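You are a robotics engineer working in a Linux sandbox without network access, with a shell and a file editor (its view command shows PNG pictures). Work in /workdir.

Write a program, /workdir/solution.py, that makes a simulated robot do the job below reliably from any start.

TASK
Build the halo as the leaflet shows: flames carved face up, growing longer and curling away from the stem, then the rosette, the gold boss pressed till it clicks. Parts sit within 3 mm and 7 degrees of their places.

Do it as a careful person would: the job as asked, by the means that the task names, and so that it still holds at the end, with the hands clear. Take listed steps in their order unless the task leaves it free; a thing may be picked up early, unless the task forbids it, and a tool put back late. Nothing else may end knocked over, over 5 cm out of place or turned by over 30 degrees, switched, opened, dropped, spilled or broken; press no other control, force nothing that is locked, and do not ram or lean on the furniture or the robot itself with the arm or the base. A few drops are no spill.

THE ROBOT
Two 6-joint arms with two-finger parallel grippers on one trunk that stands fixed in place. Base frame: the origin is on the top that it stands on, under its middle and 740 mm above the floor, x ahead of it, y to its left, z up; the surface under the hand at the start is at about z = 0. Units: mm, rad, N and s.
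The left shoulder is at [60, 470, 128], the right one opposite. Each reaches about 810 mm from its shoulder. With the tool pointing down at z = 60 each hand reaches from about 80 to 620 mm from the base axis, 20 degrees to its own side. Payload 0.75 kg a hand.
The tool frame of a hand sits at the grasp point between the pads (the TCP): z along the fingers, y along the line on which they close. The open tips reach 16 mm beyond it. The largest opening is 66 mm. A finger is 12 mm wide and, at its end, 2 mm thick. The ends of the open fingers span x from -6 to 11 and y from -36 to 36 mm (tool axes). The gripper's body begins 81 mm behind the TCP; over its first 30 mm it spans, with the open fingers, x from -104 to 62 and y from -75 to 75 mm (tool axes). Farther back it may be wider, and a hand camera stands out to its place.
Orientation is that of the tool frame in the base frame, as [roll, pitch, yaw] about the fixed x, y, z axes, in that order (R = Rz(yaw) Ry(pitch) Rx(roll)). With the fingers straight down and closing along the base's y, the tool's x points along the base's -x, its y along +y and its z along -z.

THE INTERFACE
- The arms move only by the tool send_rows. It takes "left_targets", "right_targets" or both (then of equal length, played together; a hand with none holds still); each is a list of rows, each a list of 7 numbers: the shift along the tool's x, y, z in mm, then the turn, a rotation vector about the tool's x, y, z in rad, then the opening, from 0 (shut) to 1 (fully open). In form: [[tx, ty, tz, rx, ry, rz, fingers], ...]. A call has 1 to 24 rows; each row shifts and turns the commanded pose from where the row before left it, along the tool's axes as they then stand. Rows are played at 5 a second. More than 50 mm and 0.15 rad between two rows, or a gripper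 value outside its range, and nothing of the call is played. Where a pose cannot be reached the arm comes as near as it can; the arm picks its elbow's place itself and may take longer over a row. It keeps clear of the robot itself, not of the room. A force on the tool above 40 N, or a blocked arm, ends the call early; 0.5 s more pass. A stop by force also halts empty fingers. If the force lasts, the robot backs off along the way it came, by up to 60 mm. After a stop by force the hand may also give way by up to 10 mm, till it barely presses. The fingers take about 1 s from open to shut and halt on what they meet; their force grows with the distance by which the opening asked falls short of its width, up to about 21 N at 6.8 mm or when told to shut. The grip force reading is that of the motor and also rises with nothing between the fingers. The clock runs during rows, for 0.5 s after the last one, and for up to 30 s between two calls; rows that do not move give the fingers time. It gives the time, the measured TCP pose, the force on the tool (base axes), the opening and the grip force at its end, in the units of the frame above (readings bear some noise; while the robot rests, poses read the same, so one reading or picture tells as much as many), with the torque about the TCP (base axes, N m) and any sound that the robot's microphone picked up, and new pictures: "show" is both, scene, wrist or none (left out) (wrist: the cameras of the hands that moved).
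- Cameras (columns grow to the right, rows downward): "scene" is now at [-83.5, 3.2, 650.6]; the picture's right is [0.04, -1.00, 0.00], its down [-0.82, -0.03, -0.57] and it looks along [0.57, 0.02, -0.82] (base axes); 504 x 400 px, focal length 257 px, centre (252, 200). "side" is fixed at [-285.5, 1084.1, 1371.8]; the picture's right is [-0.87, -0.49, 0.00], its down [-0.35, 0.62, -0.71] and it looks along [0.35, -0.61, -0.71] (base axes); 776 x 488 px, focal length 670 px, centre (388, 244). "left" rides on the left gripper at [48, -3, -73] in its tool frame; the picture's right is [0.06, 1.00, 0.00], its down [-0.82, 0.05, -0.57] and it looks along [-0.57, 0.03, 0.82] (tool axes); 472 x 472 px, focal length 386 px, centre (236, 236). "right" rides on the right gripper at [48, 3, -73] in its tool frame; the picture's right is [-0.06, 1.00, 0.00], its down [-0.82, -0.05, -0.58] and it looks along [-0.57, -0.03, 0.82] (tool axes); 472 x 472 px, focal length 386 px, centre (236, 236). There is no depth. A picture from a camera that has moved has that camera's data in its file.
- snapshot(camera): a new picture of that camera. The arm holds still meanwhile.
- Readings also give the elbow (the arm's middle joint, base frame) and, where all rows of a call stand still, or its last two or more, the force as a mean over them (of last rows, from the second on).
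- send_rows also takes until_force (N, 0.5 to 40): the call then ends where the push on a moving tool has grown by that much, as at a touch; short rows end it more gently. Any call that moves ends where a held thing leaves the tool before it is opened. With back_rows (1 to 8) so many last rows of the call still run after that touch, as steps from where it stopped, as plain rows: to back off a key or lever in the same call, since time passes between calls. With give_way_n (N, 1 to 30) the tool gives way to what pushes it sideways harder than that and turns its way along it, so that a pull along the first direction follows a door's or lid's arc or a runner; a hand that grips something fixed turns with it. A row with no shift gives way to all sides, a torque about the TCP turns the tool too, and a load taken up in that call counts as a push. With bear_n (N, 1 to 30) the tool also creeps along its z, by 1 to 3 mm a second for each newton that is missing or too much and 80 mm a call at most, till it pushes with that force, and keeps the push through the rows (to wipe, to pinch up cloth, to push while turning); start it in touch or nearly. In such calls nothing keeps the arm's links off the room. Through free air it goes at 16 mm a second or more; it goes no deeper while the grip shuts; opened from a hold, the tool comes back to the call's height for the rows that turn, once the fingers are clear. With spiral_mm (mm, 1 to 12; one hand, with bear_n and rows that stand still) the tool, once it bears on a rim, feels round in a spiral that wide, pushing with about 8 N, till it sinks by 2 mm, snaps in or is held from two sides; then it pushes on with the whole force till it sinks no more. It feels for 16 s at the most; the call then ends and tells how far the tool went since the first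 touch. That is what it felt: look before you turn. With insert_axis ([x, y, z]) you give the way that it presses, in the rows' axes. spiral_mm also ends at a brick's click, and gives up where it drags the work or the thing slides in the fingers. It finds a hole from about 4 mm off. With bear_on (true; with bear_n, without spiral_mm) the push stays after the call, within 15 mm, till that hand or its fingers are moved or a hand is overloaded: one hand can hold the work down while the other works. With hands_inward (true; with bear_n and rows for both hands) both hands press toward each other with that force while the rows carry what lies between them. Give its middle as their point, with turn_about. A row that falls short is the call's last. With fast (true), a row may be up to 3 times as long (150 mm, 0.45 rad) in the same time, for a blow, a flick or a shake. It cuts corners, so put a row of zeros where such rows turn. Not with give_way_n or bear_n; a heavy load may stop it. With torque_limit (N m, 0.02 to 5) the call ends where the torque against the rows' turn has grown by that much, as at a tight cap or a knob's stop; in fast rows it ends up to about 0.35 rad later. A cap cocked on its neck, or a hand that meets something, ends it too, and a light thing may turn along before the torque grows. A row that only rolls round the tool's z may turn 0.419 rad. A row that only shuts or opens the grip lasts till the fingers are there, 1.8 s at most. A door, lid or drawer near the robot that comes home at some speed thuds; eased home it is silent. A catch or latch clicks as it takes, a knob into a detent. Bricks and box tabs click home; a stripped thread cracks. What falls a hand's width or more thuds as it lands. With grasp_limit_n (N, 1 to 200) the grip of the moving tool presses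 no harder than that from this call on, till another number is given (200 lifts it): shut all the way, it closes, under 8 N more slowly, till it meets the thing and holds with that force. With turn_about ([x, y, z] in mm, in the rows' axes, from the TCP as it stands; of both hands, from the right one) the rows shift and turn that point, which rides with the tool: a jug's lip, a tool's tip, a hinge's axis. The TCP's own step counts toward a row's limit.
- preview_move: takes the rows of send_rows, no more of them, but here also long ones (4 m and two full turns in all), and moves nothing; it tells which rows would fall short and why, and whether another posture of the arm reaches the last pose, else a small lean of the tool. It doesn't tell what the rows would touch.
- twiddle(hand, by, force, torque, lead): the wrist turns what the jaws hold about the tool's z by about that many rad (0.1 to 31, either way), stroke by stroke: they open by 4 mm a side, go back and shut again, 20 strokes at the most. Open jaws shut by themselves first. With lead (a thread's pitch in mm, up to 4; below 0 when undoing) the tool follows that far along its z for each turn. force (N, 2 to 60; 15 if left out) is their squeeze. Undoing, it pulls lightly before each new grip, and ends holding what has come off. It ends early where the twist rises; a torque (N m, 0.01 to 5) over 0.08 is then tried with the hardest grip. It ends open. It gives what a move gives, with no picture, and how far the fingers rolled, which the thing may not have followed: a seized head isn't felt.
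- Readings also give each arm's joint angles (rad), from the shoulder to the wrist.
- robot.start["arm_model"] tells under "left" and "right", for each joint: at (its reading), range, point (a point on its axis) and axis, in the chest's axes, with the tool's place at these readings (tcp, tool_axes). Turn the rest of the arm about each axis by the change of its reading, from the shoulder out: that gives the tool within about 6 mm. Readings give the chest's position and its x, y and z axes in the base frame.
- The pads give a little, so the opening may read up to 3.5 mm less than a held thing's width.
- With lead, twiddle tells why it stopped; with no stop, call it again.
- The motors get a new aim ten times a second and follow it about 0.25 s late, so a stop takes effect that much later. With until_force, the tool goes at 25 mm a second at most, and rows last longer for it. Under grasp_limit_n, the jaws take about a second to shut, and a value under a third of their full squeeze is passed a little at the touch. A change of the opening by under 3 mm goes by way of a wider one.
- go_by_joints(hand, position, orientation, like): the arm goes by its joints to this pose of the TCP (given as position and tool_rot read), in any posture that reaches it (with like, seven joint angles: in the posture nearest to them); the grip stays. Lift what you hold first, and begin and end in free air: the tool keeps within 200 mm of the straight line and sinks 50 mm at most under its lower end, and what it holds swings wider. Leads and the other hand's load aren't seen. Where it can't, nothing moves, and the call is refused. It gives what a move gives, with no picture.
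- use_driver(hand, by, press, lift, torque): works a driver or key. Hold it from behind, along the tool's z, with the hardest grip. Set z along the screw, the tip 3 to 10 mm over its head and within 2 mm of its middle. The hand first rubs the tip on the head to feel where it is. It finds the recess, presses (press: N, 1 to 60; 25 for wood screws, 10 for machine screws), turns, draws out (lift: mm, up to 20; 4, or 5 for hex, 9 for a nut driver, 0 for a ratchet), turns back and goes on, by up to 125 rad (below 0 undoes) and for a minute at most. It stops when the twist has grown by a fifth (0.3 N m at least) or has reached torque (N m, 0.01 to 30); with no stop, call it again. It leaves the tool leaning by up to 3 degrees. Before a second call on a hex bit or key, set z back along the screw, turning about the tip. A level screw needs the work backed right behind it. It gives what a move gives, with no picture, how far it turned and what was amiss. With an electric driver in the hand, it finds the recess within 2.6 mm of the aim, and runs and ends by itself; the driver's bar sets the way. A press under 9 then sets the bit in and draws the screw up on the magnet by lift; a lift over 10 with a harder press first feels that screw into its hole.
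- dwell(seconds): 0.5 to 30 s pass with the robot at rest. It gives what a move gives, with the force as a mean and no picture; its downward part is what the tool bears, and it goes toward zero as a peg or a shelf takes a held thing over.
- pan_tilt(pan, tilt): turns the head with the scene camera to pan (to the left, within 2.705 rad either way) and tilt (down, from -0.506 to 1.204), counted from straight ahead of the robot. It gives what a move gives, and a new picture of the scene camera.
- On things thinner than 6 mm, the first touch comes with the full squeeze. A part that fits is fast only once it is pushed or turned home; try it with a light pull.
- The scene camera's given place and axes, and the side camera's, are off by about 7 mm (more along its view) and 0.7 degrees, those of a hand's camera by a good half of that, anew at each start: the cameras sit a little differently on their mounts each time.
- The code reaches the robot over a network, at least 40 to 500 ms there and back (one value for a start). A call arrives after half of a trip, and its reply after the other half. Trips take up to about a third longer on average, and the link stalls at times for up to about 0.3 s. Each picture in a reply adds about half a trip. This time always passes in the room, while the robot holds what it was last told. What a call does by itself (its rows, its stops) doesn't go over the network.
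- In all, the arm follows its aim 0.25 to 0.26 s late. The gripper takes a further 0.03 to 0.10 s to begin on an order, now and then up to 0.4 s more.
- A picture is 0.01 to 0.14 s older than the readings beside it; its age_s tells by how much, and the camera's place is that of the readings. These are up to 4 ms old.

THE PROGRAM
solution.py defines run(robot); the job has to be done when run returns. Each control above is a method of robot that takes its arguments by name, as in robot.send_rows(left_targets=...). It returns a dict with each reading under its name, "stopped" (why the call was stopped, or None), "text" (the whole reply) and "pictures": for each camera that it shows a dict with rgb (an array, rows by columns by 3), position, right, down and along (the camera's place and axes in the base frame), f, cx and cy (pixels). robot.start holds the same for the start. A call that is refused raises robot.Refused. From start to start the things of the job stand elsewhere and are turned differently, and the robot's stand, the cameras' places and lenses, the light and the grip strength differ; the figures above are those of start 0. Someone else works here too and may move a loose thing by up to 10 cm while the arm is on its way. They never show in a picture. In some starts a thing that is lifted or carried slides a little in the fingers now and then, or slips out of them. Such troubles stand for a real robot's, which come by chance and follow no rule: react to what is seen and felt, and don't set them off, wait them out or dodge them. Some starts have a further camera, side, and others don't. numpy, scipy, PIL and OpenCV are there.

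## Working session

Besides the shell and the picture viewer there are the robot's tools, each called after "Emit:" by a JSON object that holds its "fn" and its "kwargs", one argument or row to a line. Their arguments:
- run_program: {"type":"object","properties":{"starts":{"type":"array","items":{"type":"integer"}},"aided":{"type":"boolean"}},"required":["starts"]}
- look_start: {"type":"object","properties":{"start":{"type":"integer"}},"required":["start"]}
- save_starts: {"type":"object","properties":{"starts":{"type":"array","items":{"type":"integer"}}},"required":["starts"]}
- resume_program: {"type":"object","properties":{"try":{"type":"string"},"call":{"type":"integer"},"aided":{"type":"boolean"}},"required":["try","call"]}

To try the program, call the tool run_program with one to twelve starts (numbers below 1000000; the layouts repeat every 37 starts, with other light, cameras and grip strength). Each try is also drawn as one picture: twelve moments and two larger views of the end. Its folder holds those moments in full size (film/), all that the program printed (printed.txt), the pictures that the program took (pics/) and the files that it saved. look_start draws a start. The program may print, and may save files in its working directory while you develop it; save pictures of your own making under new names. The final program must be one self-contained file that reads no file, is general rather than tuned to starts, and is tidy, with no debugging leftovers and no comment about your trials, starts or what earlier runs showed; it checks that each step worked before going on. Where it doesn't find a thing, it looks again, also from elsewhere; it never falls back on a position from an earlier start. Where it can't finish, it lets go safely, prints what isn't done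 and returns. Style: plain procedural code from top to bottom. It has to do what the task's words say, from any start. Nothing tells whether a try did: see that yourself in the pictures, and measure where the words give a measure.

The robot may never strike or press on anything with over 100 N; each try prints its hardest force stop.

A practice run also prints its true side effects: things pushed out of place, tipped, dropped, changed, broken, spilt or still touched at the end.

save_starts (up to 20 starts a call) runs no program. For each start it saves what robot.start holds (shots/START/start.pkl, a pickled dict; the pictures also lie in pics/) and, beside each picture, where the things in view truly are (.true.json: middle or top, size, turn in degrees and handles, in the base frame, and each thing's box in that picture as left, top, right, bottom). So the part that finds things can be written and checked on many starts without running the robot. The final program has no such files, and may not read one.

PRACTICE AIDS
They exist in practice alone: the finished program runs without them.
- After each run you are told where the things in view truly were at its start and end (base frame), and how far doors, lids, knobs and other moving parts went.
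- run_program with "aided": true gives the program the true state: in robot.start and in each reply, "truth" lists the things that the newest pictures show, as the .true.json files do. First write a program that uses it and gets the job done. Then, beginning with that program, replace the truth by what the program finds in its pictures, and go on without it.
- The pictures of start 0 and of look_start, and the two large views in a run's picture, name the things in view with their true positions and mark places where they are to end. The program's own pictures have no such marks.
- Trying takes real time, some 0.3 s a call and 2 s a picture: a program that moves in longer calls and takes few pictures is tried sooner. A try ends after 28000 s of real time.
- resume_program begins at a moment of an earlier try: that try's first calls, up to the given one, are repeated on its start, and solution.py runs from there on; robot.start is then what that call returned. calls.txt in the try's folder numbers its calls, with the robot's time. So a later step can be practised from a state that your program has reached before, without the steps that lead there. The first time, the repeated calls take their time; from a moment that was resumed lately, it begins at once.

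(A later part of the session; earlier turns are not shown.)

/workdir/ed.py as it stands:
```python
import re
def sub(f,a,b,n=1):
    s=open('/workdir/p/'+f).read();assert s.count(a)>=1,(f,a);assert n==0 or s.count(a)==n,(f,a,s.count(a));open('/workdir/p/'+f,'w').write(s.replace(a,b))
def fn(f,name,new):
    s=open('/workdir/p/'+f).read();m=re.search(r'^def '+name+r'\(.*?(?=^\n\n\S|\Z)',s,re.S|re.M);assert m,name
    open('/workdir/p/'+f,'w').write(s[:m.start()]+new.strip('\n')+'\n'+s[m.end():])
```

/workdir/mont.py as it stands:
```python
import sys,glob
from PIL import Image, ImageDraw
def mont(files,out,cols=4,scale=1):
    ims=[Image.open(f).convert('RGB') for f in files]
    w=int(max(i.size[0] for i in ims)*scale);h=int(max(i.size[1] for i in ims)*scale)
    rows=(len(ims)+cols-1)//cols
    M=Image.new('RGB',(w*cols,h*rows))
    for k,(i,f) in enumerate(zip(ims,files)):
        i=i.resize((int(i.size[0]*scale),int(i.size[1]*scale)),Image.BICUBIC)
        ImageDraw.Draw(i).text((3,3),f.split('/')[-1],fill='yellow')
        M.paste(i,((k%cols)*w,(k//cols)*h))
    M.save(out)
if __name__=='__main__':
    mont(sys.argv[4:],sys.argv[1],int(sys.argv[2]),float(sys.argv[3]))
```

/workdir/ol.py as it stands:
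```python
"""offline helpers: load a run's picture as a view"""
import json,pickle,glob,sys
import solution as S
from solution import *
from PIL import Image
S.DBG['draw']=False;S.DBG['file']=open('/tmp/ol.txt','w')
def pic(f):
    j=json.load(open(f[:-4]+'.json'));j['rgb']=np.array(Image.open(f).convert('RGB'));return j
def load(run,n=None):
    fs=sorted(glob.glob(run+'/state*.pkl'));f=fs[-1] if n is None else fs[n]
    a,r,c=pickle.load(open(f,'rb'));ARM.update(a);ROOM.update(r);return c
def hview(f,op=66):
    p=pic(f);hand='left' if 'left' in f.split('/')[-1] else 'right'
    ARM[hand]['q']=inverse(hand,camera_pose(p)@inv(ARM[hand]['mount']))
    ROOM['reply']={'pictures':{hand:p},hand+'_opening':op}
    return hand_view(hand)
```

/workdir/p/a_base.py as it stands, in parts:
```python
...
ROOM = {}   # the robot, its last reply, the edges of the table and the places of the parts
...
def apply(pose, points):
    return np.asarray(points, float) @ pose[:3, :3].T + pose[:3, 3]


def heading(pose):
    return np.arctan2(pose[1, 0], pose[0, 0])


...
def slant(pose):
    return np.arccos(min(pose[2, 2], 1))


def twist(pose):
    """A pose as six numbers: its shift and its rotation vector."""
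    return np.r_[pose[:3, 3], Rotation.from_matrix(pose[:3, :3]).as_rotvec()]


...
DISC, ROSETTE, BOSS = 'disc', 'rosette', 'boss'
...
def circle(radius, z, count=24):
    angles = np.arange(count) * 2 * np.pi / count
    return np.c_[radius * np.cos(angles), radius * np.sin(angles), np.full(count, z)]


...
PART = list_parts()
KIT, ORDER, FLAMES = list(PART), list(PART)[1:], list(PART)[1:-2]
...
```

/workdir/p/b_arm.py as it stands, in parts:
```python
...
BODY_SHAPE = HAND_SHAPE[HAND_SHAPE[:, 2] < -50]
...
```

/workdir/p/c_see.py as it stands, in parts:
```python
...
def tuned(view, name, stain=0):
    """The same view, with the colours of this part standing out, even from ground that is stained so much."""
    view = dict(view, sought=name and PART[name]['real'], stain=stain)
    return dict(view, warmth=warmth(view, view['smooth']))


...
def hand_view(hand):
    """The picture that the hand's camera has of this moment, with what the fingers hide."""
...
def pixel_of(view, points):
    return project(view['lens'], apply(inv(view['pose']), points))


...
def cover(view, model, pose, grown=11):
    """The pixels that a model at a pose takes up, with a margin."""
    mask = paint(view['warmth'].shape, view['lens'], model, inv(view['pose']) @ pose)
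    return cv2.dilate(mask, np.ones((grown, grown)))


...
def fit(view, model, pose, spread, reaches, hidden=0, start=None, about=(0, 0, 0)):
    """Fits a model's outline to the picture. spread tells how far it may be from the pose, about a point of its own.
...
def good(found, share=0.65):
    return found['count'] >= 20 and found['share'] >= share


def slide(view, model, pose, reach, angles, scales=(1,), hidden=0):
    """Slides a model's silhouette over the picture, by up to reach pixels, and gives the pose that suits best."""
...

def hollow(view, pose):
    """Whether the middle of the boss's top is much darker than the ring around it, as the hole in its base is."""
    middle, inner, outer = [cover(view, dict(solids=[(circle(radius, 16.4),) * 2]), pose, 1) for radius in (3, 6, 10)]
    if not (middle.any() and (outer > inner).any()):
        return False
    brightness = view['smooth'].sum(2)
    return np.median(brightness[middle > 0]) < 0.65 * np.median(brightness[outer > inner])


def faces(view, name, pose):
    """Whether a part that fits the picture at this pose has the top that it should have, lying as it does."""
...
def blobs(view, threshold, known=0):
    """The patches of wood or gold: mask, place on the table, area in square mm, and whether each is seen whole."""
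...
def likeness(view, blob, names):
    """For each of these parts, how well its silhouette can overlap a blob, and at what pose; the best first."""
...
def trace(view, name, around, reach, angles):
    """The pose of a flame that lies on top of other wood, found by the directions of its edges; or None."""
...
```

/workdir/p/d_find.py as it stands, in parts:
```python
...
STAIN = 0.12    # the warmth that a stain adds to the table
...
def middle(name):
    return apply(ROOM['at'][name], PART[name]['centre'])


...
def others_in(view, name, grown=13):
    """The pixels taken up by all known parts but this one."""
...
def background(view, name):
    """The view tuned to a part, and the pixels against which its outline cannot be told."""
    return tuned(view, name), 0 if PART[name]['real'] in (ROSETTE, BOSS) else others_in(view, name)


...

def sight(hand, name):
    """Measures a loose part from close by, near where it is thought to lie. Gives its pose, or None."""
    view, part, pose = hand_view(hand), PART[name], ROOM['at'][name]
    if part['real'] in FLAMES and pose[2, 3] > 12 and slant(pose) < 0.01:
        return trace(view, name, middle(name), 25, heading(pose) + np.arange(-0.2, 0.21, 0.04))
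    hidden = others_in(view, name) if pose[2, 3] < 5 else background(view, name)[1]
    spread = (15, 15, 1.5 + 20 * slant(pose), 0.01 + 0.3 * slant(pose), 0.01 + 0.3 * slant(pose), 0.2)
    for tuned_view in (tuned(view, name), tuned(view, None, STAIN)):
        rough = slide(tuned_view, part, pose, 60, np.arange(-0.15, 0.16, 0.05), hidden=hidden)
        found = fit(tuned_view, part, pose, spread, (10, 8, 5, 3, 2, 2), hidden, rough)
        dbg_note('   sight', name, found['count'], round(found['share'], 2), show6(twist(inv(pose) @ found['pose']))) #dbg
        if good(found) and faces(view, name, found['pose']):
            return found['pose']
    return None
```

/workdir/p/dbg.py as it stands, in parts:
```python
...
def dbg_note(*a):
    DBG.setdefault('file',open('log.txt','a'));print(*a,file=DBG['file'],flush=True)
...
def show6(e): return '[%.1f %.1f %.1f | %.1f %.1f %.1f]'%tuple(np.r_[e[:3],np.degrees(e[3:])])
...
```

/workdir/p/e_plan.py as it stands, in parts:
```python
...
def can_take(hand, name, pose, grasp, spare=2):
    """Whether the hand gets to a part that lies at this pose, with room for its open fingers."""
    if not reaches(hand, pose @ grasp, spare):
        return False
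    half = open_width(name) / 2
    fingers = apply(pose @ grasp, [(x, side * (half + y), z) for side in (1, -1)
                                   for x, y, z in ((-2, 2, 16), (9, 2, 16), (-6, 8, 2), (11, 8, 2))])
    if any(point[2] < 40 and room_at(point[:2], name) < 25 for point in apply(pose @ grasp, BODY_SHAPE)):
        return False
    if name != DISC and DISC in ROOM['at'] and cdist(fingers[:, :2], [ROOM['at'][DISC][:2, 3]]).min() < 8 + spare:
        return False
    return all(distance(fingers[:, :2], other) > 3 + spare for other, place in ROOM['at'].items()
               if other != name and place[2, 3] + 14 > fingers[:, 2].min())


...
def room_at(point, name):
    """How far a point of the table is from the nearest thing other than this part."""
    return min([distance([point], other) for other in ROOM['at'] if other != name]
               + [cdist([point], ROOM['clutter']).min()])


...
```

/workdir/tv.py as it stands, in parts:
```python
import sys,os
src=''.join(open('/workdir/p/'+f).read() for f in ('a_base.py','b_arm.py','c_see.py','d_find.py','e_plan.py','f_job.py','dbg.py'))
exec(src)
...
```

```bash
cd /workdir; for s in 22 23 32 12; do echo == $s; grep -E "LANDED|RESULT|NOPLAN|NOTAKE|turn up|nudge|STOP |made out|END" runs/033_start$s/log.txt | sed -E 's/np.float64//g' | cut -c1-150; done
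```

```text
== 22
## 36 nudge left tiny flame left [15.3 37.   0. ]
## 44 nudge left tiny flame left [-15.3 -37.    0. ]
## 52 NOPLAN left tiny flame
## 63 LANDED right long flame ([363.0, -195.0, 8.0], -22.0, 'tilt', 0, [0.0, 16.0])
## 66 made out right long flame [333.4 -190.0 1.1 | 0.7 0.9 -21.2] [ 353.7 -193.5    7.8] ([363.0, -195.0, 8.0], -22.0, 'tilt', 0, [0.0, 16.0])
## 68 RESULT right long flame True ([363.0, -195.0, 8.0], -22.0, 'tilt', 0, [0.0, 16.0])
76 r t264 [ 255.4 -210.   127.6] F [-0.4, 2.0, -6.5] op 66.2   STOP None 
## 78 LANDED boss ([260.0, -230.0, 9.0], 21.0, 'tilt', 0, [0.0, 17.0])
## 83 RESULT boss True ([260.0, -230.0, 9.0], 21.0, 'tilt', 0, [0.0, 17.0])
## 94 LANDED crown flame ([432.0, -305.0, 16.0], -24.0, 'tilt', 90, [-18.0, 50.0])
## 100 turn up crown flame on edge 6 right [414.3 -306.0 0.0 | 0.0 0.0 25.9] [0.2 0.3 2.  0.7 1.1 2.5]
## 113 RESULT crown flame True ([382.0, -302.0, 8.0], -169.0, 'tilt', 0, [0.0, 16.0])
## 125 LANDED right short flame ([340.0, 184.0, 8.0], -110.0, 'tilt', 0, [0.0, 16.0])
## 130 RESULT right short flame True ([340.0, 184.0, 8.0], -110.0, 'tilt', 0, [0.0, 16.0])
## 142 LANDED rosette ([400.0, -370.0, 7.0], 78.0, 'tilt', 180, [0.0, 13.0])
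## 148 turn up rosette face down right [390.0 -390.0 0.0 | 0.0 0.0 133.9] [ 0.   0.8  1.5  0.5  2.  -2.8]
154 r t482 [ 380.4 -386.1   99. ] F [3.3, 0.0, -5.9] op 66.0   STOP None 
## 161 RESULT rosette True ([387.0, -384.0, 7.0], -55.0, 'tilt', 0, [0.0, 13.0])
## 171 LANDED right medium flame ([543.0, 346.0, 8.0], -91.0, 'tilt', 179, [-1.0, 16.0])
## 189 turn up right medium flame face down left [425.3 274.7 0.0 | -0.0 -0.0 -150.1] [-0.2  0.8  1.4 -0.8  1.9  2.5]
## 202 RESULT right medium flame True ([405.0, 268.0, 8.0], 30.0, 'tilt', 0, [0.0, 16.0])
## 204 NOTAKE boss
## 206 END real 398 s cpu 63 s
== 23
## 47 LANDED rosette ([406.0, -402.0, 7.0], 10.0, 'tilt', 180, [0.0, 13.0])
## 88 RESULT rosette False ([406.0, -402.0, 7.0], 10.0, 'tilt', 180, [0.0, 13.0])
## 88 nudge right tiny flame right [ 28.3 -28.3   0. ]
## 110 LANDED right tiny flame ([311.0, -218.0, 8.0], 145.0, 'tilt', 179, [-1.0, 16.0])
## 129 turn up right tiny flame face down right [325.5 -223.4 0.0 | 0.0 0.0 -38.6] [ 1.1  0.5  2.  -1.1  1.4  2.5]
## 142 RESULT right tiny flame True ([340.0, -253.0, 8.0], 135.0, 'tilt', 0, [0.0, 16.0])
## 156 LANDED crown flame ([168.0, -125.0, 8.0], -28.0, 'tilt', 179, [-1.0, 16.0])
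## 163 turn up crown flame face down right [153.3 -118.9 0.0 | 0.0 0.0 159.2] [ 0.9  0.5  2.   1.2  1.4 -2.6]
## 177 RESULT crown flame True ([129.0, -99.0, 8.0], -14.0, 'tilt', 0, [0.0, 16.0])
## 179 NOTAKE boss
## 194 LANDED left long flame ([195.0, 145.0, 8.0], 25.0, 'tilt', 179, [-1.0, 16.0])
## 205 turn up left long flame face down left [150.7 123.1 0.0 | 0.0 0.0 8.1] [-1.7  0.5  2.   1.1  1.4 -2.5]
## 219 RESULT left long flame True ([190.0, 136.0, 8.0], -176.0, 'tilt', 0, [0.0, 16.0])
## 230 LANDED left tiny flame ([414.0, 394.0, 8.0], 49.0, 'tilt', 179, [-1.0, 16.0])
## 241 turn up left tiny flame face down left [413.9 377.0 0.0 | -0.0 -0.0 -136.3] [ 0.   0.7  1.6 -0.8  1.8  2.6]
## 257 RESULT left tiny flame True ([401.0, 354.0, 8.0], 34.0, 'tilt', 0, [0.0, 16.0])
## 257 nudge right short flame left [-37.  -15.3   0. ]
## 269 nudge right short flame left [-40.   0.   0.]
## 282 NOPLAN right short flame
## 297 LANDED boss ([143.0, 119.0, 11.0], 161.0, 'tilt', 90, [-4.0, 26.0])
## 323 turn up boss on side left [123.0 109.9 0.0 | 0.0 0.0 1.2] [-1.7  0.4  2.   0.9  1.1 -2.3]
## 337 RESULT boss True ([144.0, 114.0, 9.0], -166.0, 'tilt', 0, [0.0, 17.0])
## 337 END real 637 s cpu 104 s
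== 32
## 36 nudge right tiny flame right [-37.  -15.3   0. ]
## 46 nudge right tiny flame right [-37.  -15.3   0. ]
## 54 NOPLAN right tiny flame
## 64 LANDED rosette ([424.0, -403.0, 7.0], 61.0, 'tilt', 180, [0.0, 13.0])
## 70 turn up rosette face down right [410.0 -390.0 0.0 | 0.0 0.0 -27.2] [ 0.7  0.4  2.2 -1.3  1.3  2.6]
## 82 RESULT rosette True ([419.0, -396.0, 7.0], 79.0, 'tilt', 0, [0.0, 13.0])
## 94 LANDED right medium flame ([424.0, 201.0, 8.0], -92.0, 'tilt', 0, [0.0, 16.0])
## 97 made out right medium flame [419.9 216.0 2.0 | -0.8 0.4 -91.8] [423.1 200.3   9. ] ([424.0, 201.0, 8.0], -92.0, 'tilt', 0, [0.0, 16.0])
## 99 RESULT right medium flame True ([424.0, 201.0, 8.0], -92.0, 'tilt', 0, [0.0, 16.0])
## 110 LANDED right short flame ([297.0, 251.0, 8.0], -116.0, 'tilt', 179, [-1.0, 16.0])
## 127 turn up right short flame face down left [318.8 225.0 0.0 | 0.0 0.0 38.6] [-1.2  0.5  2.   1.2  1.4 -2.6]
## 139 RESULT right short flame True ([333.0, 244.0, 8.0], -163.0, 'tilt', 0, [0.0, 16.0])
## 141 NOTAKE boss
## 157 LANDED crown flame ([355.0, -311.0, 8.0], 126.0, 'tilt', 179, [-1.0, 16.0])
## 163 turn up crown flame face down right [334.4 -290.5 0.0 | 0.0 0.0 -51.3] [ 0.9  0.5  2.1 -1.1  1.4  2.6]
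## 175 RESULT crown flame True ([367.0, -309.0, 8.0], 122.0, 'tilt', 0, [0.0, 16.0])
## 197 LANDED left medium flame ([262.0, -117.0, 12.0], -119.0, 'tilt', 90, [-27.0, 52.0])
## 203 turn up left medium flame on edge 8 right [268.1 -184.9 0.0 | 0.0 0.0 55.0] [0.7 0.3 2.  0.7 1.1 2.4]
## 215 RESULT left medium flame True ([269.0, -160.0, 8.0], 102.0, 'tilt', 0, [0.0, 16.0])
## 226 LANDED boss ([383.0, 310.0, 9.0], -143.0, 'tilt', 180, [0.0, 17.0])
## 231 RESULT boss True ([383.0, 310.0, 9.0], -143.0, 'tilt', 180, [0.0, 17.0])
## 231 END real 427 s cpu 64 s
== 12
## 68 LANDED left medium flame ([462.0, 317.0, 8.0], 154.0, 'tilt', 0, [0.0, 16.0])
## 73 RESULT left medium flame True ([462.0, 317.0, 8.0], 154.0, 'tilt', 0, [0.0, 16.0])
## 83 LANDED crown flame ([360.0, -233.0, 8.0], -22.0, 'tilt', 0, [0.0, 16.0])
## 88 RESULT crown flame True ([360.0, -233.0, 8.0], -22.0, 'tilt', 0, [0.0, 16.0])
## 101 LANDED left long flame ([435.0, 260.0, 13.0], 148.0, 'tilt', 90, [-31.0, 58.0])
## 129 made out left long flame on edge 7 [451.6 257.3 0.7 | 0.8 0.7 148.1] [433.4 260.6  18.5] ([435.0, 260.0, 13.0], 148.0, 'tilt', 90, [-31.0, 58.0
## 132 turn up left long flame on edge 7 left [311.4 331.8 0.0 | 0.0 0.0 -27.4] [-0.8  0.2  2.2  0.7  1.   2.3]
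## 145 RESULT left long flame True ([346.0, 335.0, 8.0], 15.0, 'tilt', 0, [0.0, 16.0])
## 169 LANDED left short flame ([389.0, -350.0, 8.0], -73.0, 'tilt', 179, [-1.0, 16.0])
## 175 turn up left short flame face down right [395.7 -340.9 0.0 | 0.0 0.0 103.2] [-0.   0.5  2.   1.1  1.4 -2.6]
## 187 RESULT left short flame True ([384.0, -315.0, 8.0], -77.0, 'tilt', 0, [0.0, 16.0])
## 197 LANDED rosette ([401.0, -384.0, 7.0], 14.0, 'tilt', 180, [0.0, 13.0])
## 238 RESULT rosette False ([401.0, -384.0, 7.0], 14.0, 'tilt', 180, [0.0, 13.0])
## 242 NOTAKE boss
## 260 LANDED right medium flame ([288.0, 248.0, 8.0], -158.0, 'tilt', 179, [-1.0, 16.0])
## 280 turn up right medium flame face down left [336.1 242.0 0.0 | 0.0 0.0 43.0] [-1.1  0.5  2.   1.2  1.4 -2.6]
## 293 RESULT right medium flame True ([368.0, 255.0, 8.0], -128.0, 'tilt', 0, [0.0, 16.0])
## 305 LANDED boss ([244.0, -151.0, 9.0], -3.0, 'tilt', 180, [0.0, 17.0])
## 308 made out boss face down [240.9 -146.6 -6.3 | 12.9 -1.1 -0.5] [ 240.8 -148.7    2.9] ([244.0, -151.0, 9.0], -3.0, 'tilt', 180, [0.0, 17.0])
## 333 made out boss face down [251.6 -149.6 -5.2 | 9.5 -9.7 7.0] [ 250.1 -151.2    3.9] ([252.0, -154.0, 9.0], 23.0, 'tilt', 180, [0.0, 17.0])
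## 370 made out boss face down [249.8 -148.2 -5.6 | 12.3 -2.9 7.9] [ 249.5 -150.3    3.5] ([252.0, -153.0, 9.0], 67.0, 'tilt', 180, [0.0, 17.0])
## 395 made out boss face down [250.1 -148.8 -5.5 | 8.5 -9.1 5.2] [ 248.7 -150.2    3.6] ([251.0, -153.0, 9.0], 88.0, 'tilt', 180, [0.0, 17.0])
## 410 RESULT boss False ([252.0, -155.0, 9.0], 99.0, 'tilt', 180, [0.0, 17.0])
## 410 END real 1040 s cpu 312 s
```

```bash
cd /workdir; f(){ awk -v a=$2 -v b=$3 '/^[0-9]+ /{n=$1} n>=a&&n<=b' runs/033_start$1/log.txt | grep -v "miss" | sed -E 's/np.float64//g' | cut -c1-170; }; f 23 47 54; echo; f 12 197 202; echo; f 32 226 231; echo; f 12 305 309; echo; f 22 203 204;f 23 178 179;  f 22 74 77
```

```text
47 head
## 47 LANDED rosette ([406.0, -402.0, 7.0], 10.0, 'tilt', 180, [0.0, 13.0])
## 47 saved landed
48 head
   head sees halo [-0.0 0.0 0.0 | 0.0 0.0 0.0]
49 r t176 [ 317.1 -450.4  212.6] F [6.8, 1.4, 4.0] op 65.9    
50 r t178 [ 380.  -412.7   94.7] F [-8.1, -2.6, -0.3] op 65.9 P   
   like rosette face down 0.97 0.86 129 [ 401.  -403.2    0.9]
   faces rosette face down 0.007
   like rosette 0.97 0.86 130 [ 401.  -403.2    0.9]
   faces rosette 0.007
   like left long flame 0.6 0.07 18 [ 404.2 -424.5   -2.4]
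   like crown flame 0.62 0.11 25 [ 408.5 -425.6    1.2]
   found rosette face down [401.0 -403.2 0.9 | -0.1 -0.2 9.7] [ 401.  -403.2    4.5] ([406.0, -402.0, 7.0], 10.0, 'tilt', 180, [0.0, 13.0])
   like boss 0.38 0.0 0 [ 547.9 -337.3    0. ]
   head cal 10 [2.2 0.9 3.0 | 0.1 -0.2 0.0] 0.48 0.38 wall -579.0 723.0 [723, 723, 513, 513, 513, 513, 513, 513, 513, 513, 513, 720, 720, 720]
## 50 pick rosette face down right [12.4 -5.2 15.6 | 8.4 42.4 -21.4]
51 r t184 [ 401.1 -403.8   35.7] F [-0.5, 0.7, 3.6] op 65.9 P   
   sight rosette face down 72 0.44 [-0.8 0.1 0.7 | 0.0 0.1 0.2]
   sight rosette face down 7 0.04 [0.0 -0.4 -0.0 | 0.0 0.0 -1.1]
52 r t188 [ 316.9 -449.6  212.5] F [6.7, 0.6, 2.3] op 65.9    
53 head
   head sees halo [-0.5 -0.1 0.0 | 0.0 0.0 2.9]
54 r t190 [ 316.7 -449.6  212.4] F [6.0, -0.4, 2.2] op 65.9    

197 head
## 197 LANDED rosette ([401.0, -384.0, 7.0], 14.0, 'tilt', 180, [0.0, 13.0])
## 197 saved landed
198 head
   head sees halo [-0.0 0.0 0.0 | 0.0 0.0 0.0]
199 r t808 [ 316.2 -450.1  213.9] F [1.8, -1.0, -3.8] op 66.0    
200 r t811 [ 380.6 -390.5   94.6] F [-8.8, -1.8, -0.8] op 66.0 P   
   like rosette face down 0.97 0.96 150 [ 397.2 -382.5    2.6]
   faces rosette face down 0.007
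   like rosette 0.97 0.96 151 [ 397.2 -382.5    2.6]
   faces rosette 0.007
   like crown flame 0.62 0.07 15 [ 401.  -405.5    3.7]
   like left long flame 0.6 0.07 16 [ 403.9 -403.5   -2.8]
   found rosette face down [397.2 -382.5 2.6 | 0.2 -0.9 14.9] [ 397.2 -382.5    6.2] ([401.0, -384.0, 7.0], 14.0, 'tilt', 180, [0.0, 13.0])
   head cal 11 [2.1 -0.4 0.6 | -0.1 -0.2 0.1] 0.35 0.29 wall -624.0 684.0 [684, 468, 468, 468, 468, 468, 468, 468, 468, 468, 678, 678, 678, 678]
## 200 pick rosette face down right [5.2 -12.4 15.6 | 25.3 37.8 -64.2]
201 r t818 [ 397.7 -383.9   35.4] F [1.7, -0.6, 4.0] op 66.0 P   
   sight rosette face down 72 0.44 [0.1 0.4 2.9 | 0.0 -0.3 -0.1]
   sight rosette face down 5 0.03 [0.0 -0.5 -0.0 | -0.0 -0.0 -0.2]
202 r t822 [ 315.3 -450.3  212.1] F [6.7, 0.7, -0.4] op 66.0    

226 head
## 226 LANDED boss ([383.0, 310.0, 9.0], -143.0, 'tilt', 180, [0.0, 17.0])
## 226 saved landed
227 head
   head sees halo [2.9 0.0 0.0 | 0.0 0.0 0.0]
228 l t654 [315.9 449.9 213.5] F [0.4, 0.1, -3.5] op 65.7    
229 l t657 [365.6 318.9  95.9] F [-7.9, 3.8, -1.6] op 65.7 P   
   like boss face down 0.94 0.82 99 [383.4 303.8  -7.9]
   faces boss face down False
   like boss 0.96 0.89 163 [382.6 304.2   1.1]
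   faces boss False
   like boss on side 0.86 0.53 31 [387.3 301.4   2.9]
   found boss [382.6 304.2 1.1 | 0.1 0.5 5.5] [382.7 304.2   8.1] ([383.0, 310.0, 9.0], -143.0, 'tilt', 180, [0.0, 17.0])
   head cal 9 [0.3 1.0 0.7 | 0.1 0.0 -0.0] 0.31 0.3 wall -585.0 726.0 [726, 726, 519, 519, 519, 519, 519, 519, 519, 519, 519, 723, 726, 726]
230 l t659 [315.6 449.4 212.5] F [6.8, -1.2, 2.2] op 65.7    
231 head
## 231 RESULT boss True ([383.0, 310.0, 9.0], -143.0, 'tilt', 180, [0.0, 17.0])
## 231 TRUE crown flame [203.7 315.1 0.0 | -0.0 -0.0 -130.0] tilt 0 [0.0, 16.0]
## 231 TRUE left long flame [-206.6 362.9 0.0 | 0.0 0.0 -67.0] tilt 0 [0.0, 16.0]
## 231 TRUE right long flame [-105.7 297.9 0.0 | 0.0 0.0 147.0] tilt 0 [0.0, 16.0]
## 231 TRUE left medium flame [133.8 -98.3 0.0 | 0.0 0.0 138.0] tilt 0 [0.0, 16.0]
## 231 TRUE right medium flame [-320.1 -205.2 0.0 | 0.0 0.0 88.0] tilt 0 [0.0, 16.0]
## 231 TRUE left short flame [-129.9 -200.2 0.0 | 0.0 0.0 -55.0] tilt 0 [0.0, 16.0]
## 231 TRUE right short flame [-73.1 -294.1 0.0 | 0.0 0.0 53.0] tilt 0 [0.0, 16.0]
## 231 TRUE left tiny flame [397.7 124.9 0.0 | -0.0 -0.0 -121.0] tilt 0 [0.0, 16.0]
## 231 TRUE right tiny flame [-258.2 -154.5 0.0 | -0.0 -0.0 -112.0] tilt 0 [0.0, 16.0]
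## 231 TRUE rosette [314.5 366.1 -16.0 | -0.0 -0.0 7.0] tilt 0 [0.0, 13.0]
## 231 TRUE boss [-345.8 113.7 -29.0 | 0.0 0.0 10.0] tilt 180 [0.0, 17.0]
## 231 END real 427 s cpu 64 s

305 head
## 305 LANDED boss ([244.0, -151.0, 9.0], -3.0, 'tilt', 180, [0.0, 17.0])
## 305 saved landed
306 head
   head sees halo [-0.0 -0.0 0.0 | 0.0 0.0 0.0]
307 r t1132 [ 315.2 -449.6  212.5] F [1.4, 0.6, -5.0] op 65.7    
308 r t1136 [ 234.2 -172.1   95.4] F [-3.7, -6.6, -0.4] op 65.7 P   
   like boss face down 0.94 0.64 81 [ 240.7 -149.9   -6. ]
   like boss 0.96 0.9 168 [ 240.5 -150.5    2.9]
   faces boss True
   like boss on side 0.87 0.62 46 [ 244.8 -146.2    1.5]
   like boss 0.91 0.87 167 [ 240.6 -150.4    2.6]
   faces boss True
   like boss on side 0.82 0.48 29 [ 246.3 -148.    -0.2]
   like boss face down 0.92 0.59 75 [ 240.6 -149.9   -6.2]
   like boss face down 0.9 0.69 90 [ 240.8 -149.5   -6.6]
   like boss 0.93 0.89 160 [ 240.5 -150.4    2.8]
   faces boss True
   like boss on side 0.85 0.59 36 [ 244.2 -145.1   -0.9]
   like boss 0.92 0.87 167 [ 240.6 -150.4    2.6]
   faces boss True
   like boss on side 0.86 0.54 29 [ 246.6 -148.8   -0.2]
   like boss face down 0.93 0.62 72 [ 240.6 -150.1   -5.7]
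   make out boss 0.9 0.98 172 [241.3 -148.7 0.2 | 8.1 -3.7 1.0]
   faces boss True
   make out boss 0.9 0.99 182 [241.5 -148.9 0.3 | 6.9 -5.9 4.8]
   faces boss True
   make out boss 0.9 0.98 172 [241.3 -148.7 0.2 | 7.6 -4.7 16.0]
   faces boss True
   make out boss 0.9 0.99 182 [241.5 -148.9 0.3 | 6.1 -6.7 19.7]
   faces boss True
   make out boss on side 0.79 0.51 33 [234.3 -152.2 0.1 | -0.0 0.4 19.1]
   make out boss on side 0.81 0.29 17 [246.1 -152.0 -0.1 | 0.1 0.0 167.6]
   make out boss on side 0.84 0.45 22 [246.5 -148.7 0.1 | -0.4 -0.1 -166.3]
   make out boss on side 0.85 0.62 45 [239.9 -144.1 -0.2 | -0.7 -0.8 -85.6]
   make out boss face down 0.89 1.0 132 [240.9 -146.6 -6.3 | 12.9 -1.1 -0.5]
   faces boss face down True
   make out boss face down 0.89 1.0 142 [243.0 -147.6 -6.1 | 8.7 -8.8 4.2]
   faces boss face down True
   make out boss face down 0.89 1.0 132 [240.9 -146.6 -6.3 | 12.7 -2.7 14.5]
   faces boss face down True
   make out boss face down 0.89 1.0 142 [243.0 -147.6 -6.1 | 7.6 -9.9 19.1]
   faces boss face down True
## 308 made out boss face down [240.9 -146.6 -6.3 | 12.9 -1.1 -0.5] [ 240.8 -148.7    2.9] ([244.0, -151.0, 9.0], -3.0, 'tilt', 180, [0.0, 17.0])
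   head cal 10 [-0.3 0.6 0.6 | 0.0 0.0 0.0] 0.35 0.32 wall -621.0 681.0 [681, 468, 468, 468, 468, 468, 468, 468, 468, 468, 675, 678, 678, 678]
## 308 sweep [320.6  17.3   7. ] [('rosette', ([401.0, -384.0, 7.0], 14.0, 'tilt', 180, [0.0, 13.0]))]
309 r t1143 [ 314.8 -450.4  212. ] F [6.6, 1.7, 1.6] op 65.7    

203 r t614 [ 316.5 -450.4  217.6] F [-0.1, 0.2, 0.3] op 66.0    
204 r t619 [ 256.1 -228.8   37.2] F [0.4, 1.6, 3.9] op 39.0 P   
   sight boss 163 0.9 [-0.7 -0.8 -0.1 | -0.0 0.3 -9.9]
   faces boss False
## 204 NOTAKE boss
178 l t575 [319.4 450.7 214.2] F [2.8, 0.1, 2.2] op 66.0    
179 l t580 [157.6 262.8  36.6] F [0.0, 0.7, 2.6] op 39.0 P   
   sight boss 152 0.87 [-0.3 -0.2 -0.1 | 0.4 -0.2 -4.8]
   faces boss False
## 179 NOTAKE boss
74 r t260 [ 255.8 -208.8   63.4] F [0.7, 1.8, 3.4] op 20.5    
75 r t262 [ 255.6 -209.1   61.4] F [0.1, 1.5, 3.3] op 66.2    
76 r t264 [ 255.4 -210.   127.6] F [-0.4, 2.0, -6.5] op 66.2   STOP None 
77 r t269 [ 316.2 -451.8  215.9] F [2.8, 0.0, -4.9] op 66.2    
```

```bash
cd /workdir; python3 mont.py v/m.png 3 0.75 runs/033_start23/v051.jpg runs/033_start12/v201.jpg runs/033_start32/pics/229_left.png runs/033_start12/pics/308_right.png $(ls runs/033_start12/pics/3[23]*_[lr]*.png | sed -n '3p;5p'); f(){ awk -v a=$2 -v b=$3 '/^[0-9]+ /{n=$1} n>=a&&n<=b' runs/033_start$1/log.txt | grep -v "miss" | sed -E 's/np.float64//g' | cut -c1-170; }; f 23 297 325 | grep -v "like\|faces"; sed -n '76,77p' runs/033_start22/calls.txt | cut -c1-400
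```

```text
297 head
## 297 LANDED boss ([143.0, 119.0, 11.0], 161.0, 'tilt', 90, [-4.0, 26.0])
## 297 saved landed
298 head
   head sees halo [4.5 -0.1 0.0 | 0.0 0.0 0.0]
299 l t918 [316.3 450.3 213.1] F [0.0, -1.2, -5.2] op 66.0    
300 l t922 [135.7 138.1  95.9] F [-0.5, 2.6, 2.4] op 66.0 P   
   found boss on side [137.5 127.3 -0.1 | 0.4 0.3 -109.0] [135.2 120.6  10.8] ([143.0, 119.0, 11.0], 161.0, 'tilt', 90, [-4.0, 26.0])
   head cal 9 [-0.1 0.2 0.1 | 0.0 0.0 -0.0] 0.38 0.38 wall -579.0 729.0 [729, 729, 516, 516, 516, 516, 516, 516, 516, 516, 516, 729, 726, 726]
## 300 sweep [378.6 -40.1   7. ] [('rosette', ([406.0, -402.0, 7.0], 10.0, 'tilt', 180, [0.0, 13.0]))]
301 l t927 [315.7 450.1 212. ] F [0.3, -0.7, -4.0] op 66.0    
302 r t928 [ 314.9 -450.7  213.3] F [6.9, -0.5, 3.0] op 65.6    
303 r t932 [342.8 -92.6 153.1] F [-7.8, -12.1, -4.5] op 65.6 P   
## 303 pick boss on side left [5.5 0.0 20.0 | 0.0 0.0 0.0]
304 r t938 [ 314.7 -449.2  212.2] F [7.5, 1.0, 3.9] op 65.6    
305 l t938 [316.6 450.2 214.4] F [1.6, -0.7, -2.1] op 66.0    
306 l t944 [137.7 124.7  32.9] F [-0.8, -0.2, 4.3] op 38.8    
307 l t945 [137.6 124.8  32.7] F [1.3, -1.2, 3.5] op 38.8 P   
   sight boss on side 138 0.99 [0.0 -0.1 -0.1 | -0.0 0.6 0.3]
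308 l t948 [136.  126.    3.3] F [0.8, 0.8, 3.7] op 38.8    
309 l t950 [135.9 126.4   2.6] F [-0.1, -0.2, 5.2] op 20.3    
310 l t952 [135.4 128.1  36.4] F [0.4, -1.0, -6.2] op 20.3 P   
   hold 60 0.94 [-1.0 -1.4 0.8 | 0.1 1.7 0.4] vs grasp [-0.4 -0.3 2.1 | 0.3 1.7 0.0]
## 310 put boss on side left [124.6 114.4 0.0 | 0.0 0.0 -38.9]
311 l t957 [126.  114.9  60.8] F [-1.7, 7.6, -0.8] op 20.3 P   
   hold 65 1.0 [-0.0 -0.3 0.1 | -0.0 0.1 1.0] vs grasp [-0.4 -0.5 2.2 | 0.3 1.7 1.0]
312 l t960 [125.1 112.9   3.2] F [-0.1, -1.3, 3.5] op 20.3    
313 l t962 [125.2 113.    2.8] F [-0.2, -1.3, 4.0] op 30.5    
314 l t965 [124.8 113.7  46.5] F [-0.8, -1.2, -5.8] op 30.5    
315 l t969 [315.8 449.6 212.3] F [1.9, 0.1, -4.3] op 30.5    
316 head
   head sees halo [4.5 -0.1 0.0 | 0.0 0.0 0.0]
   head cal 9 [0.1 0.1 -0.0 | 0.0 -0.0 -0.0] 0.37 0.37 wall -579.0 729.0 [729, 729, 516, 516, 516, 516, 516, 516, 516, 516, 516, 729, 726, 726]
## 316 sweep [378.6 -40.1   7. ] [('rosette', ([406.0, -402.0, 7.0], 10.0, 'tilt', 180, [0.0, 13.0]))]
317 r t971 [ 313.4 -450.2  211.9] F [2.0, 0.7, 0.1] op 65.6    
318 r t975 [342.3 -92.3 153.1] F [-9.0, -11.0, -4.4] op 65.6 P   
## 318 pick boss on side left [15.5 0.0 17.1 | 0.0 43.0 0.0]
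319 r t980 [ 314.9 -450.2  212.5] F [7.3, 1.0, 3.7] op 65.6    
320 l t981 [316.3 450.  214.6] F [3.4, -0.7, -1.4] op 30.5    
321 l t986 [124.7 112.7  37.4] F [0.2, -0.4, 2.6] op 39.4 P   
   sight boss on side 49 0.92 [-0.6 -1.5 -0.5 | 0.0 -0.2 -1.1]
322 l t989 [124.9 111.8   8.1] F [0.5, -1.3, 3.5] op 39.4    
323 l t991 [123.9 112.8   5.5] F [-1.1, 5.3, 3.0] op 20.9    
## 323 turn up boss on side left [123.0 109.9 0.0 | 0.0 0.0 1.2] [-1.7  0.4  2.   0.9  1.1 -2.3]
324 l t996 [145.5 111.   76.4] F [-1.0, -9.5, -2.4] op 20.9    
325 l t999 [144.6 110.9   7.4] F [-0.9, -1.6, 3.1] op 20.9    
76 264.0 s send_rows
77 268.7 s send_rowsTraceback (most recent call last):
  File "/workdir/mont.py", line 14, in <module>
    mont(sys.argv[4:],sys.argv[1],int(sys.argv[2]),float(sys.argv[3]))
    ~~~~^^^^^^^^^^^^^^^^^^^^^^^^^^^^^^^^^^^^^^^^^^^^^^^^^^^^^^^^^^^^^^
  File "/workdir/mont.py", line 4, in mont
    ims=[Image.open(f).convert('RGB') for f in files]
         ~~~~~~~~~~^^^
    fp = builtins.open(filename, "rb")
FileNotFoundError: [Errno 2] No such file or directory: 'runs/033_start32/pics/229_left.png'
```

View /workdir/v/m.png

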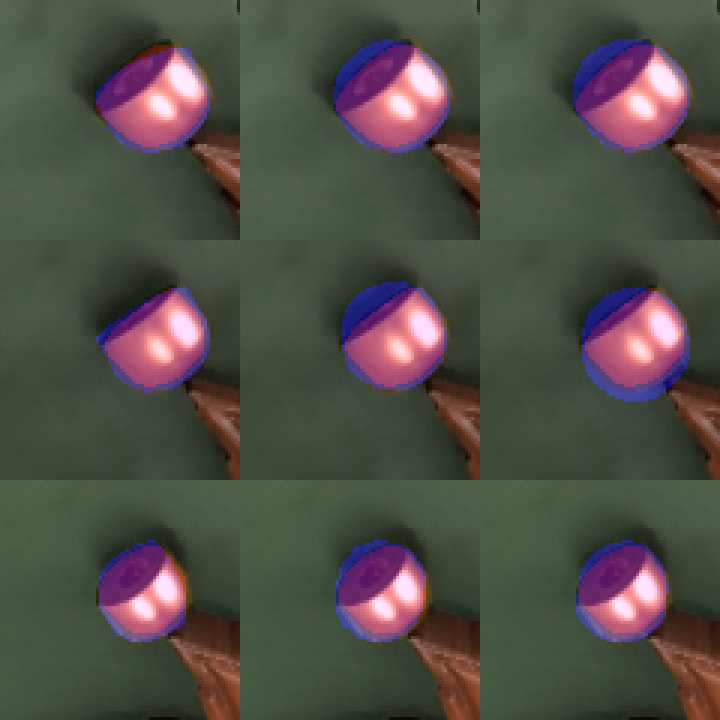

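```bash
cd /workdir; ls runs/033_start32/pics | tail -8;  ls runs/033_start12/pics | grep png | tail -50 | tr '\n' ' '; python3 mont.py v/m.png 3 0.75 runs/033_start23/v051.jpg runs/033_start12/v201.jpg runs/033_start32/v229.jpg runs/033_start12/v308.jpg $(ls runs/033_start12/v3[123]*.jpg | sed -n '3p;4p')
```

```text
264_scene.json
264_scene.png
266_left.json
266_left.png
268_scene.json
268_scene.png
269_scene.json
269_scene.png
332_left.png 333_left.png 335_scene.png 338_right.png 339_right.png 347_scene.png 348_scene.png 350_right.png 353_left.png 356_right.png 357_right.png 360_right.png 361_right.png 366_scene.png 368_left.png 371_right.png 373_scene.png 375_right.png 378_left.png 381_right.png 382_right.png 383_right.png 384_right.png 387_right.png 388_right.png 393_scene.png 395_left.png 398_right.png 400_scene.png 402_right.png 405_left.png 408_right.png 410_scene.png 412_right.png 415_left.png 418_right.png 419_right.png 422_right.png 423_right.png 428_scene.png 430_left.png 433_right.png 435_scene.png 437_right.png 440_left.png 443_right.png 446_right.png 447_right.png 452_scene.png 453_scene.png 
```

View /workdir/v/m.png

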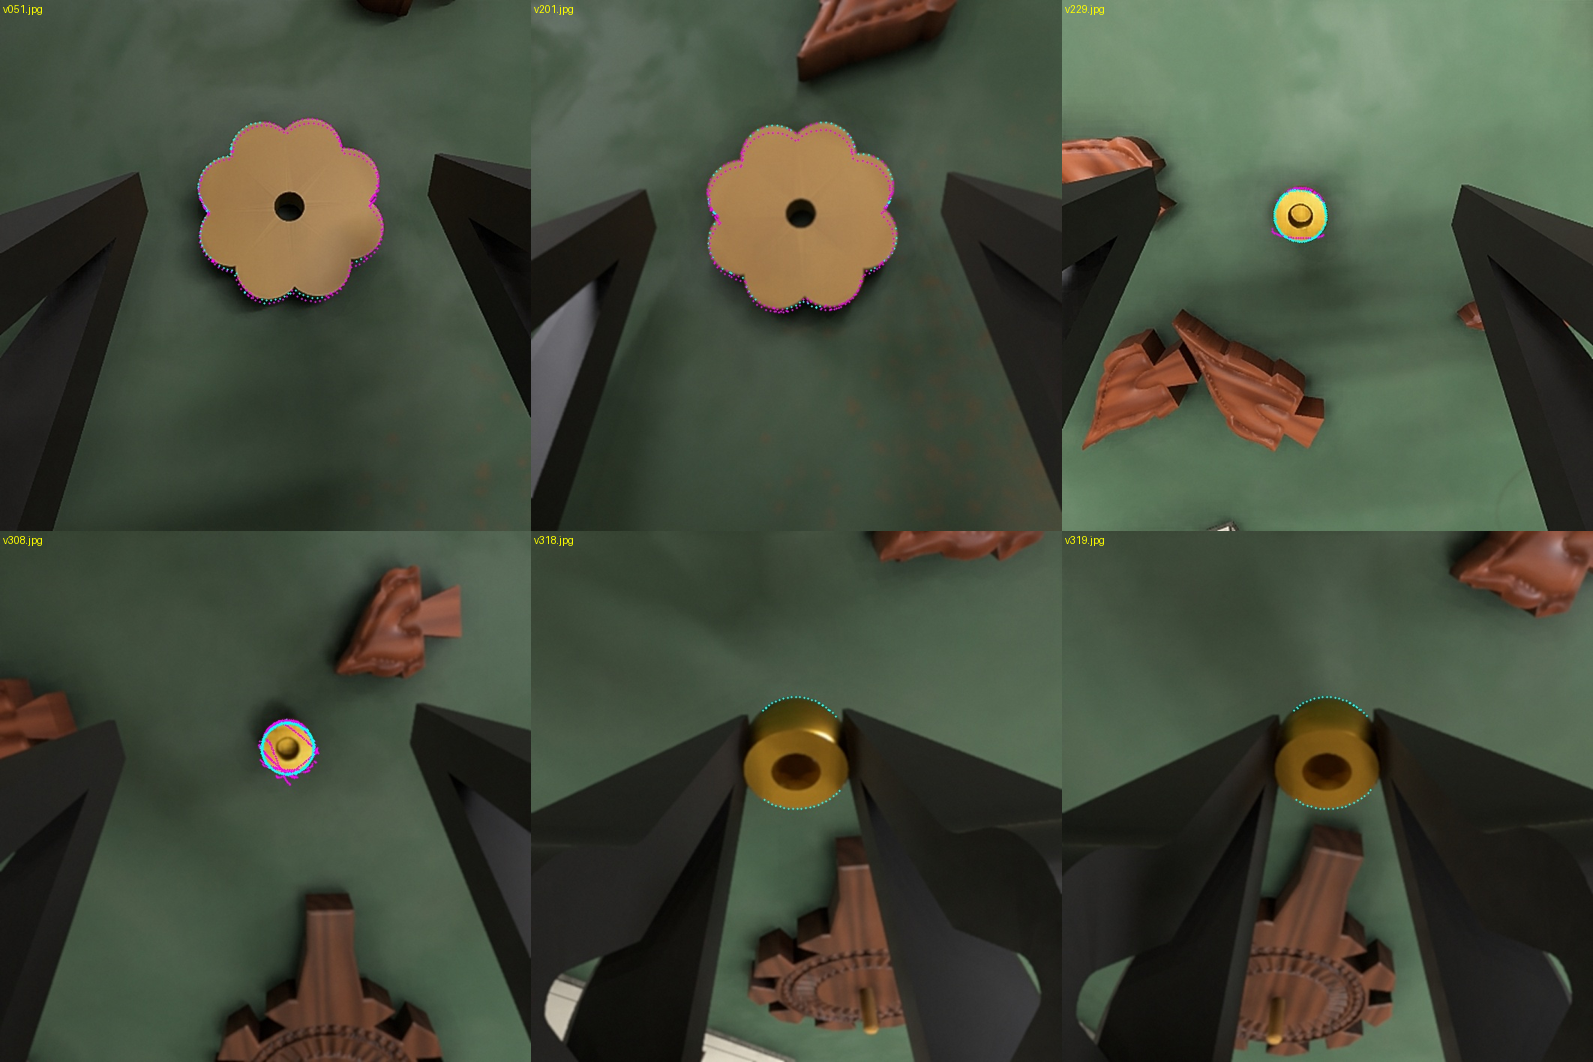

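```bash
cd /workdir; cat > /tmp/x.py <<'E'
from ol import *
import os
def feats(v,pose,top=16.4):
    g=v['smooth'].sum(2)
    def ring(r): return cover(v,dict(solids=[(circle(r,top),)*2]),pose,1)
    a,b,c=ring(5.2),ring(6.8),ring(9.6)
    I,O=g[a>0],g[c>b]
    return np.percentile(I,12)/np.percentile(O,30),np.percentile(O,85)/np.percentile(O,15),np.median(I)/np.median(O)
rows=[]
for run in sorted(glob.glob('runs/033_start*')+glob.glob('runs/031_start*')):
    load(run)
    fs=sorted(glob.glob(run+'/pics/*_[lr]*.png'))
    fs=fs[-45:] if '033' in run else fs[10:40]+fs[-22:]
    for f in fs:
        v=tuned(hview(f,20),BOSS);v['hidden']*=0
        for b in blobs(v,.17):
            if not b['whole'] or not 280<b['area']<1000: continue
            L=likeness(v,b,[BOSS])
            if not L or L[0][0]<.75: continue
            fd=fit(v,PART[BOSS],L[0][2],(6,6,4,.02,.02,.2),(6,4,3,2,2))
            if fd['share']<.7 or abs(fd['pose'][2,3])>12: continue
            c=pixel_of(v,apply(fd['pose'],[0,0,10]));s=v['lens'][0]/apply(inv(v['pose']),fd['pose'][:3,3])[2]*16
            crop=cv2.warpAffine(v['image'],np.array([[40/s,0,40-c[0]*40/s],[0,40/s,40-c[1]*40/s]]),(80,80))
            rows.append((feats(v,fd['pose']),crop))
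pickle.dump(rows,open('/tmp/boss.pkl','wb'))
rows.sort(key=lambda r:r[0][0]);print(len(rows))
rows=rows[:96]
M=np.zeros((6*105,16*90,3),np.uint8)
for k,(ft,c) in enumerate(rows):
    y,x=k//16*105,k%16*90;M[y:y+80,x:x+80]=c.clip(0,255)
    cv2.putText(M,'%.2f %.1f %.1f'%ft,(x,y+95),0,.36,(255,255,255),1)
cv2.imwrite('v/m.png',M[...,::-1])
E
python3 /tmp/x.py
```

```text
107
```

View /workdir/v/m.png

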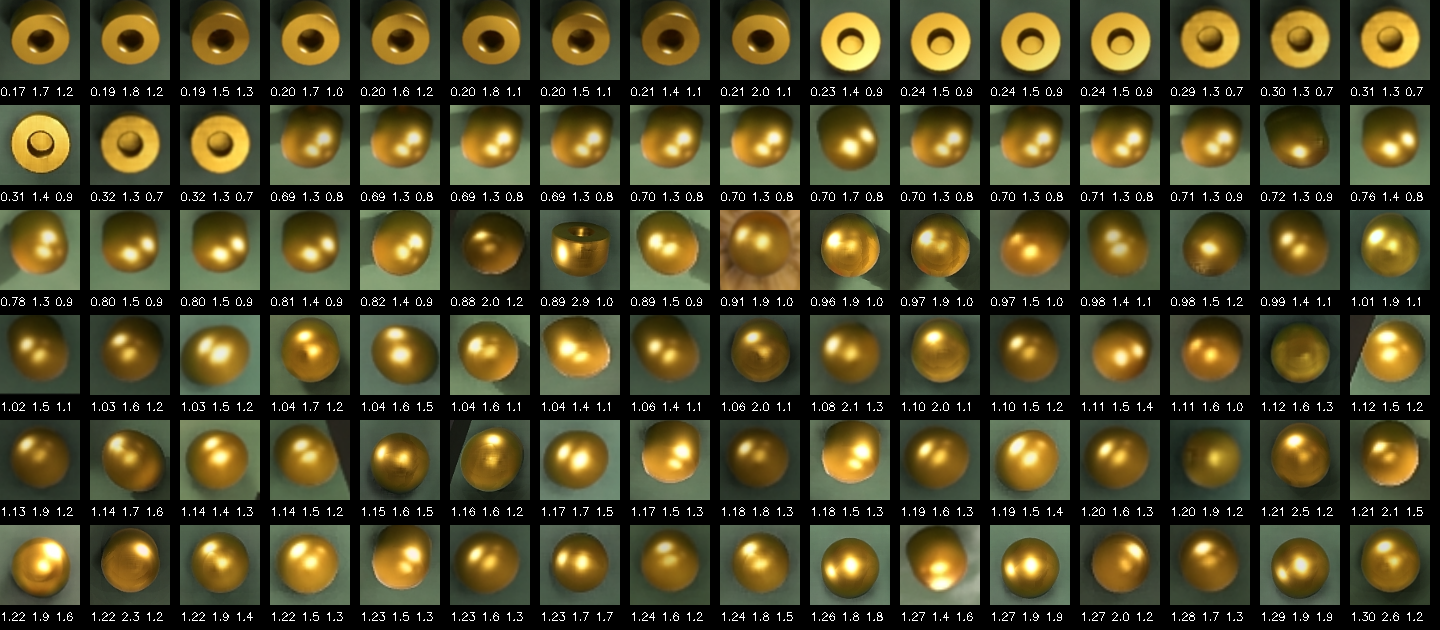

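```bash
cd /workdir; python3 - <<'E'
import json,glob
f=glob.glob('shots/0/pics/*scene*.true.json')[0]
j=json.load(open(f))
for t in (j if isinstance(j,list) else j['things']):
    if t['name'] in('gold boss','lotus rosette'): print(t)
E
cat > /tmp/ed6.py <<'E'
from ed import *
fn('c_see.py','hollow','''
def hollow(view, pose):
    """Whether the middle of the boss's top has shadows much darker than the ring around it, as its hole has."""
    hole, inner, outer = [cover(view, dict(solids=[(circle(radius, 16.4),) * 2]), pose, 1)
                          for radius in (5.2, 6.8, 9.6)]
    if not (hole.any() and (outer > inner).any()):
        return False
    brightness = view['smooth'].sum(2)
    return np.percentile(brightness[hole > 0], 12) < 0.5 * np.percentile(brightness[outer > inner], 30)
''')
fn('d_find.py','sight','''
def sight(hand, name):
    """Measures a loose part from close by, near where it is thought to lie. Gives its pose, or None."""
    view, part, pose = hand_view(hand), PART[name], ROOM['at'][name]
    if part['real'] in FLAMES and pose[2, 3] > 12 and slant(pose) < 0.01:
        return trace(view, name, middle(name), 25, heading(pose) + np.arange(-0.2, 0.21, 0.04))
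    hidden = others_in(view, name) if pose[2, 3] < 5 else background(view, name)[1]
    tilt, yaw = 0.01 + 0.3 * slant(pose), 0.2 if part['turns'] <= 8 else 0.001
    for tuned_view in (tuned(view, name), tuned(view, None, STAIN), view):
        rough = slide(tuned_view, part, pose, 60, yaw * np.linspace(-0.75, 0.75, 7), hidden=hidden)
        found = fit(tuned_view, part, pose, (15, 15, 1.5 + 20 * slant(pose), tilt, tilt, yaw), (10, 8, 5, 3, 2, 2),
                    hidden, rough)
        dbg_note('   sight', name, found['count'], round(found['share'], 2), show6(twist(inv(pose) @ found['pose']))) #dbg
        if good(found) and faces(view, name, found['pose']):
            return found['pose']
    return None
''')
sub('e_plan.py',"room_at(point[:2], name) < 25 for point in apply(pose @ grasp, BODY_SHAPE)):","room_at(point[:2], name) < 16 + 4 * spare\n           for point in apply(pose @ grasp, BODY_SHAPE)):")
E
python3 /tmp/ed6.py; grep -B3 -A1 "STOP None" runs/033_start22/log.txt | cut -c1-200 | head -20
```

```text
{'name': 'lotus rosette', 'centre': [232.0, -43.0, 7.0], 'size': [52.0, 52.0, 13.0], 'yaw': 48.0, 'tilt': 0, 'foot_top_z': [0.0, 13.0], 'box': [264, 227, 284, 246]}
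{'name': 'gold boss', 'centre': [439.0, 322.0, 9.0], 'size': [22.0, 22.0, 17.0], 'yaw': -112.0, 'tilt': 0, 'foot_top_z': [0.0, 17.0], 'box': [158, 170, 165, 177]}
74 r t260 [ 255.8 -208.8   63.4] F [0.7, 1.8, 3.4] op 20.5    
    miss [0.8 -0.4 -0.4 | 0.5 0.0 0.2] dq [ -1.4  -5.7   5.6   0.3 -10.   -0.8] lead [ 3.1 -2.5 -2.1  0.3  2.   4.8] run [  0  87  11  28 -79  61]
75 r t262 [ 255.6 -209.1   61.4] F [0.1, 1.5, 3.3] op 66.2    
76 r t264 [ 255.4 -210.   127.6] F [-0.4, 2.0, -6.5] op 66.2   STOP None 
    miss [-0.3 -0.9 -13.9 | 0.2 0.2 0.1] dq [  0.1  16.   19.5  16.6 -33.4  22.9] lead [0. 0. 0. 0. 0. 0.] run [   0 -139  -40  -66  154 -118]
--
152 r t478 [ 357.4 -375.9   37.2] F [-1.6, 0.0, 2.9] op 66.0    
153 r t480 [ 380.5 -385.9   37.4] F [-10.1, 0.9, 2.5] op 66.0    
    miss [0.1 0.1 0.2 | -0.1 -0.4 0.0] dq [ 0.7 -4.2  2.1 -2.3 -4.6 -0.9] lead [ -1.4  -4.4 -13.1   1.    7.6   3.9] run [ -19   62 -130   -4   67   16]
154 r t482 [ 380.4 -386.1   99. ] F [3.3, 0.0, -5.9] op 66.0   STOP None 
    miss [-0.0 -0.1 -18.2 | -0.5 -0.8 -0.1] dq [  0.3  20.4  17.3 -22.  -47.9 -23.9] lead [0. 0. 0. 0. 0. 0.] run [   0 -142  -23   56  153   97]
```

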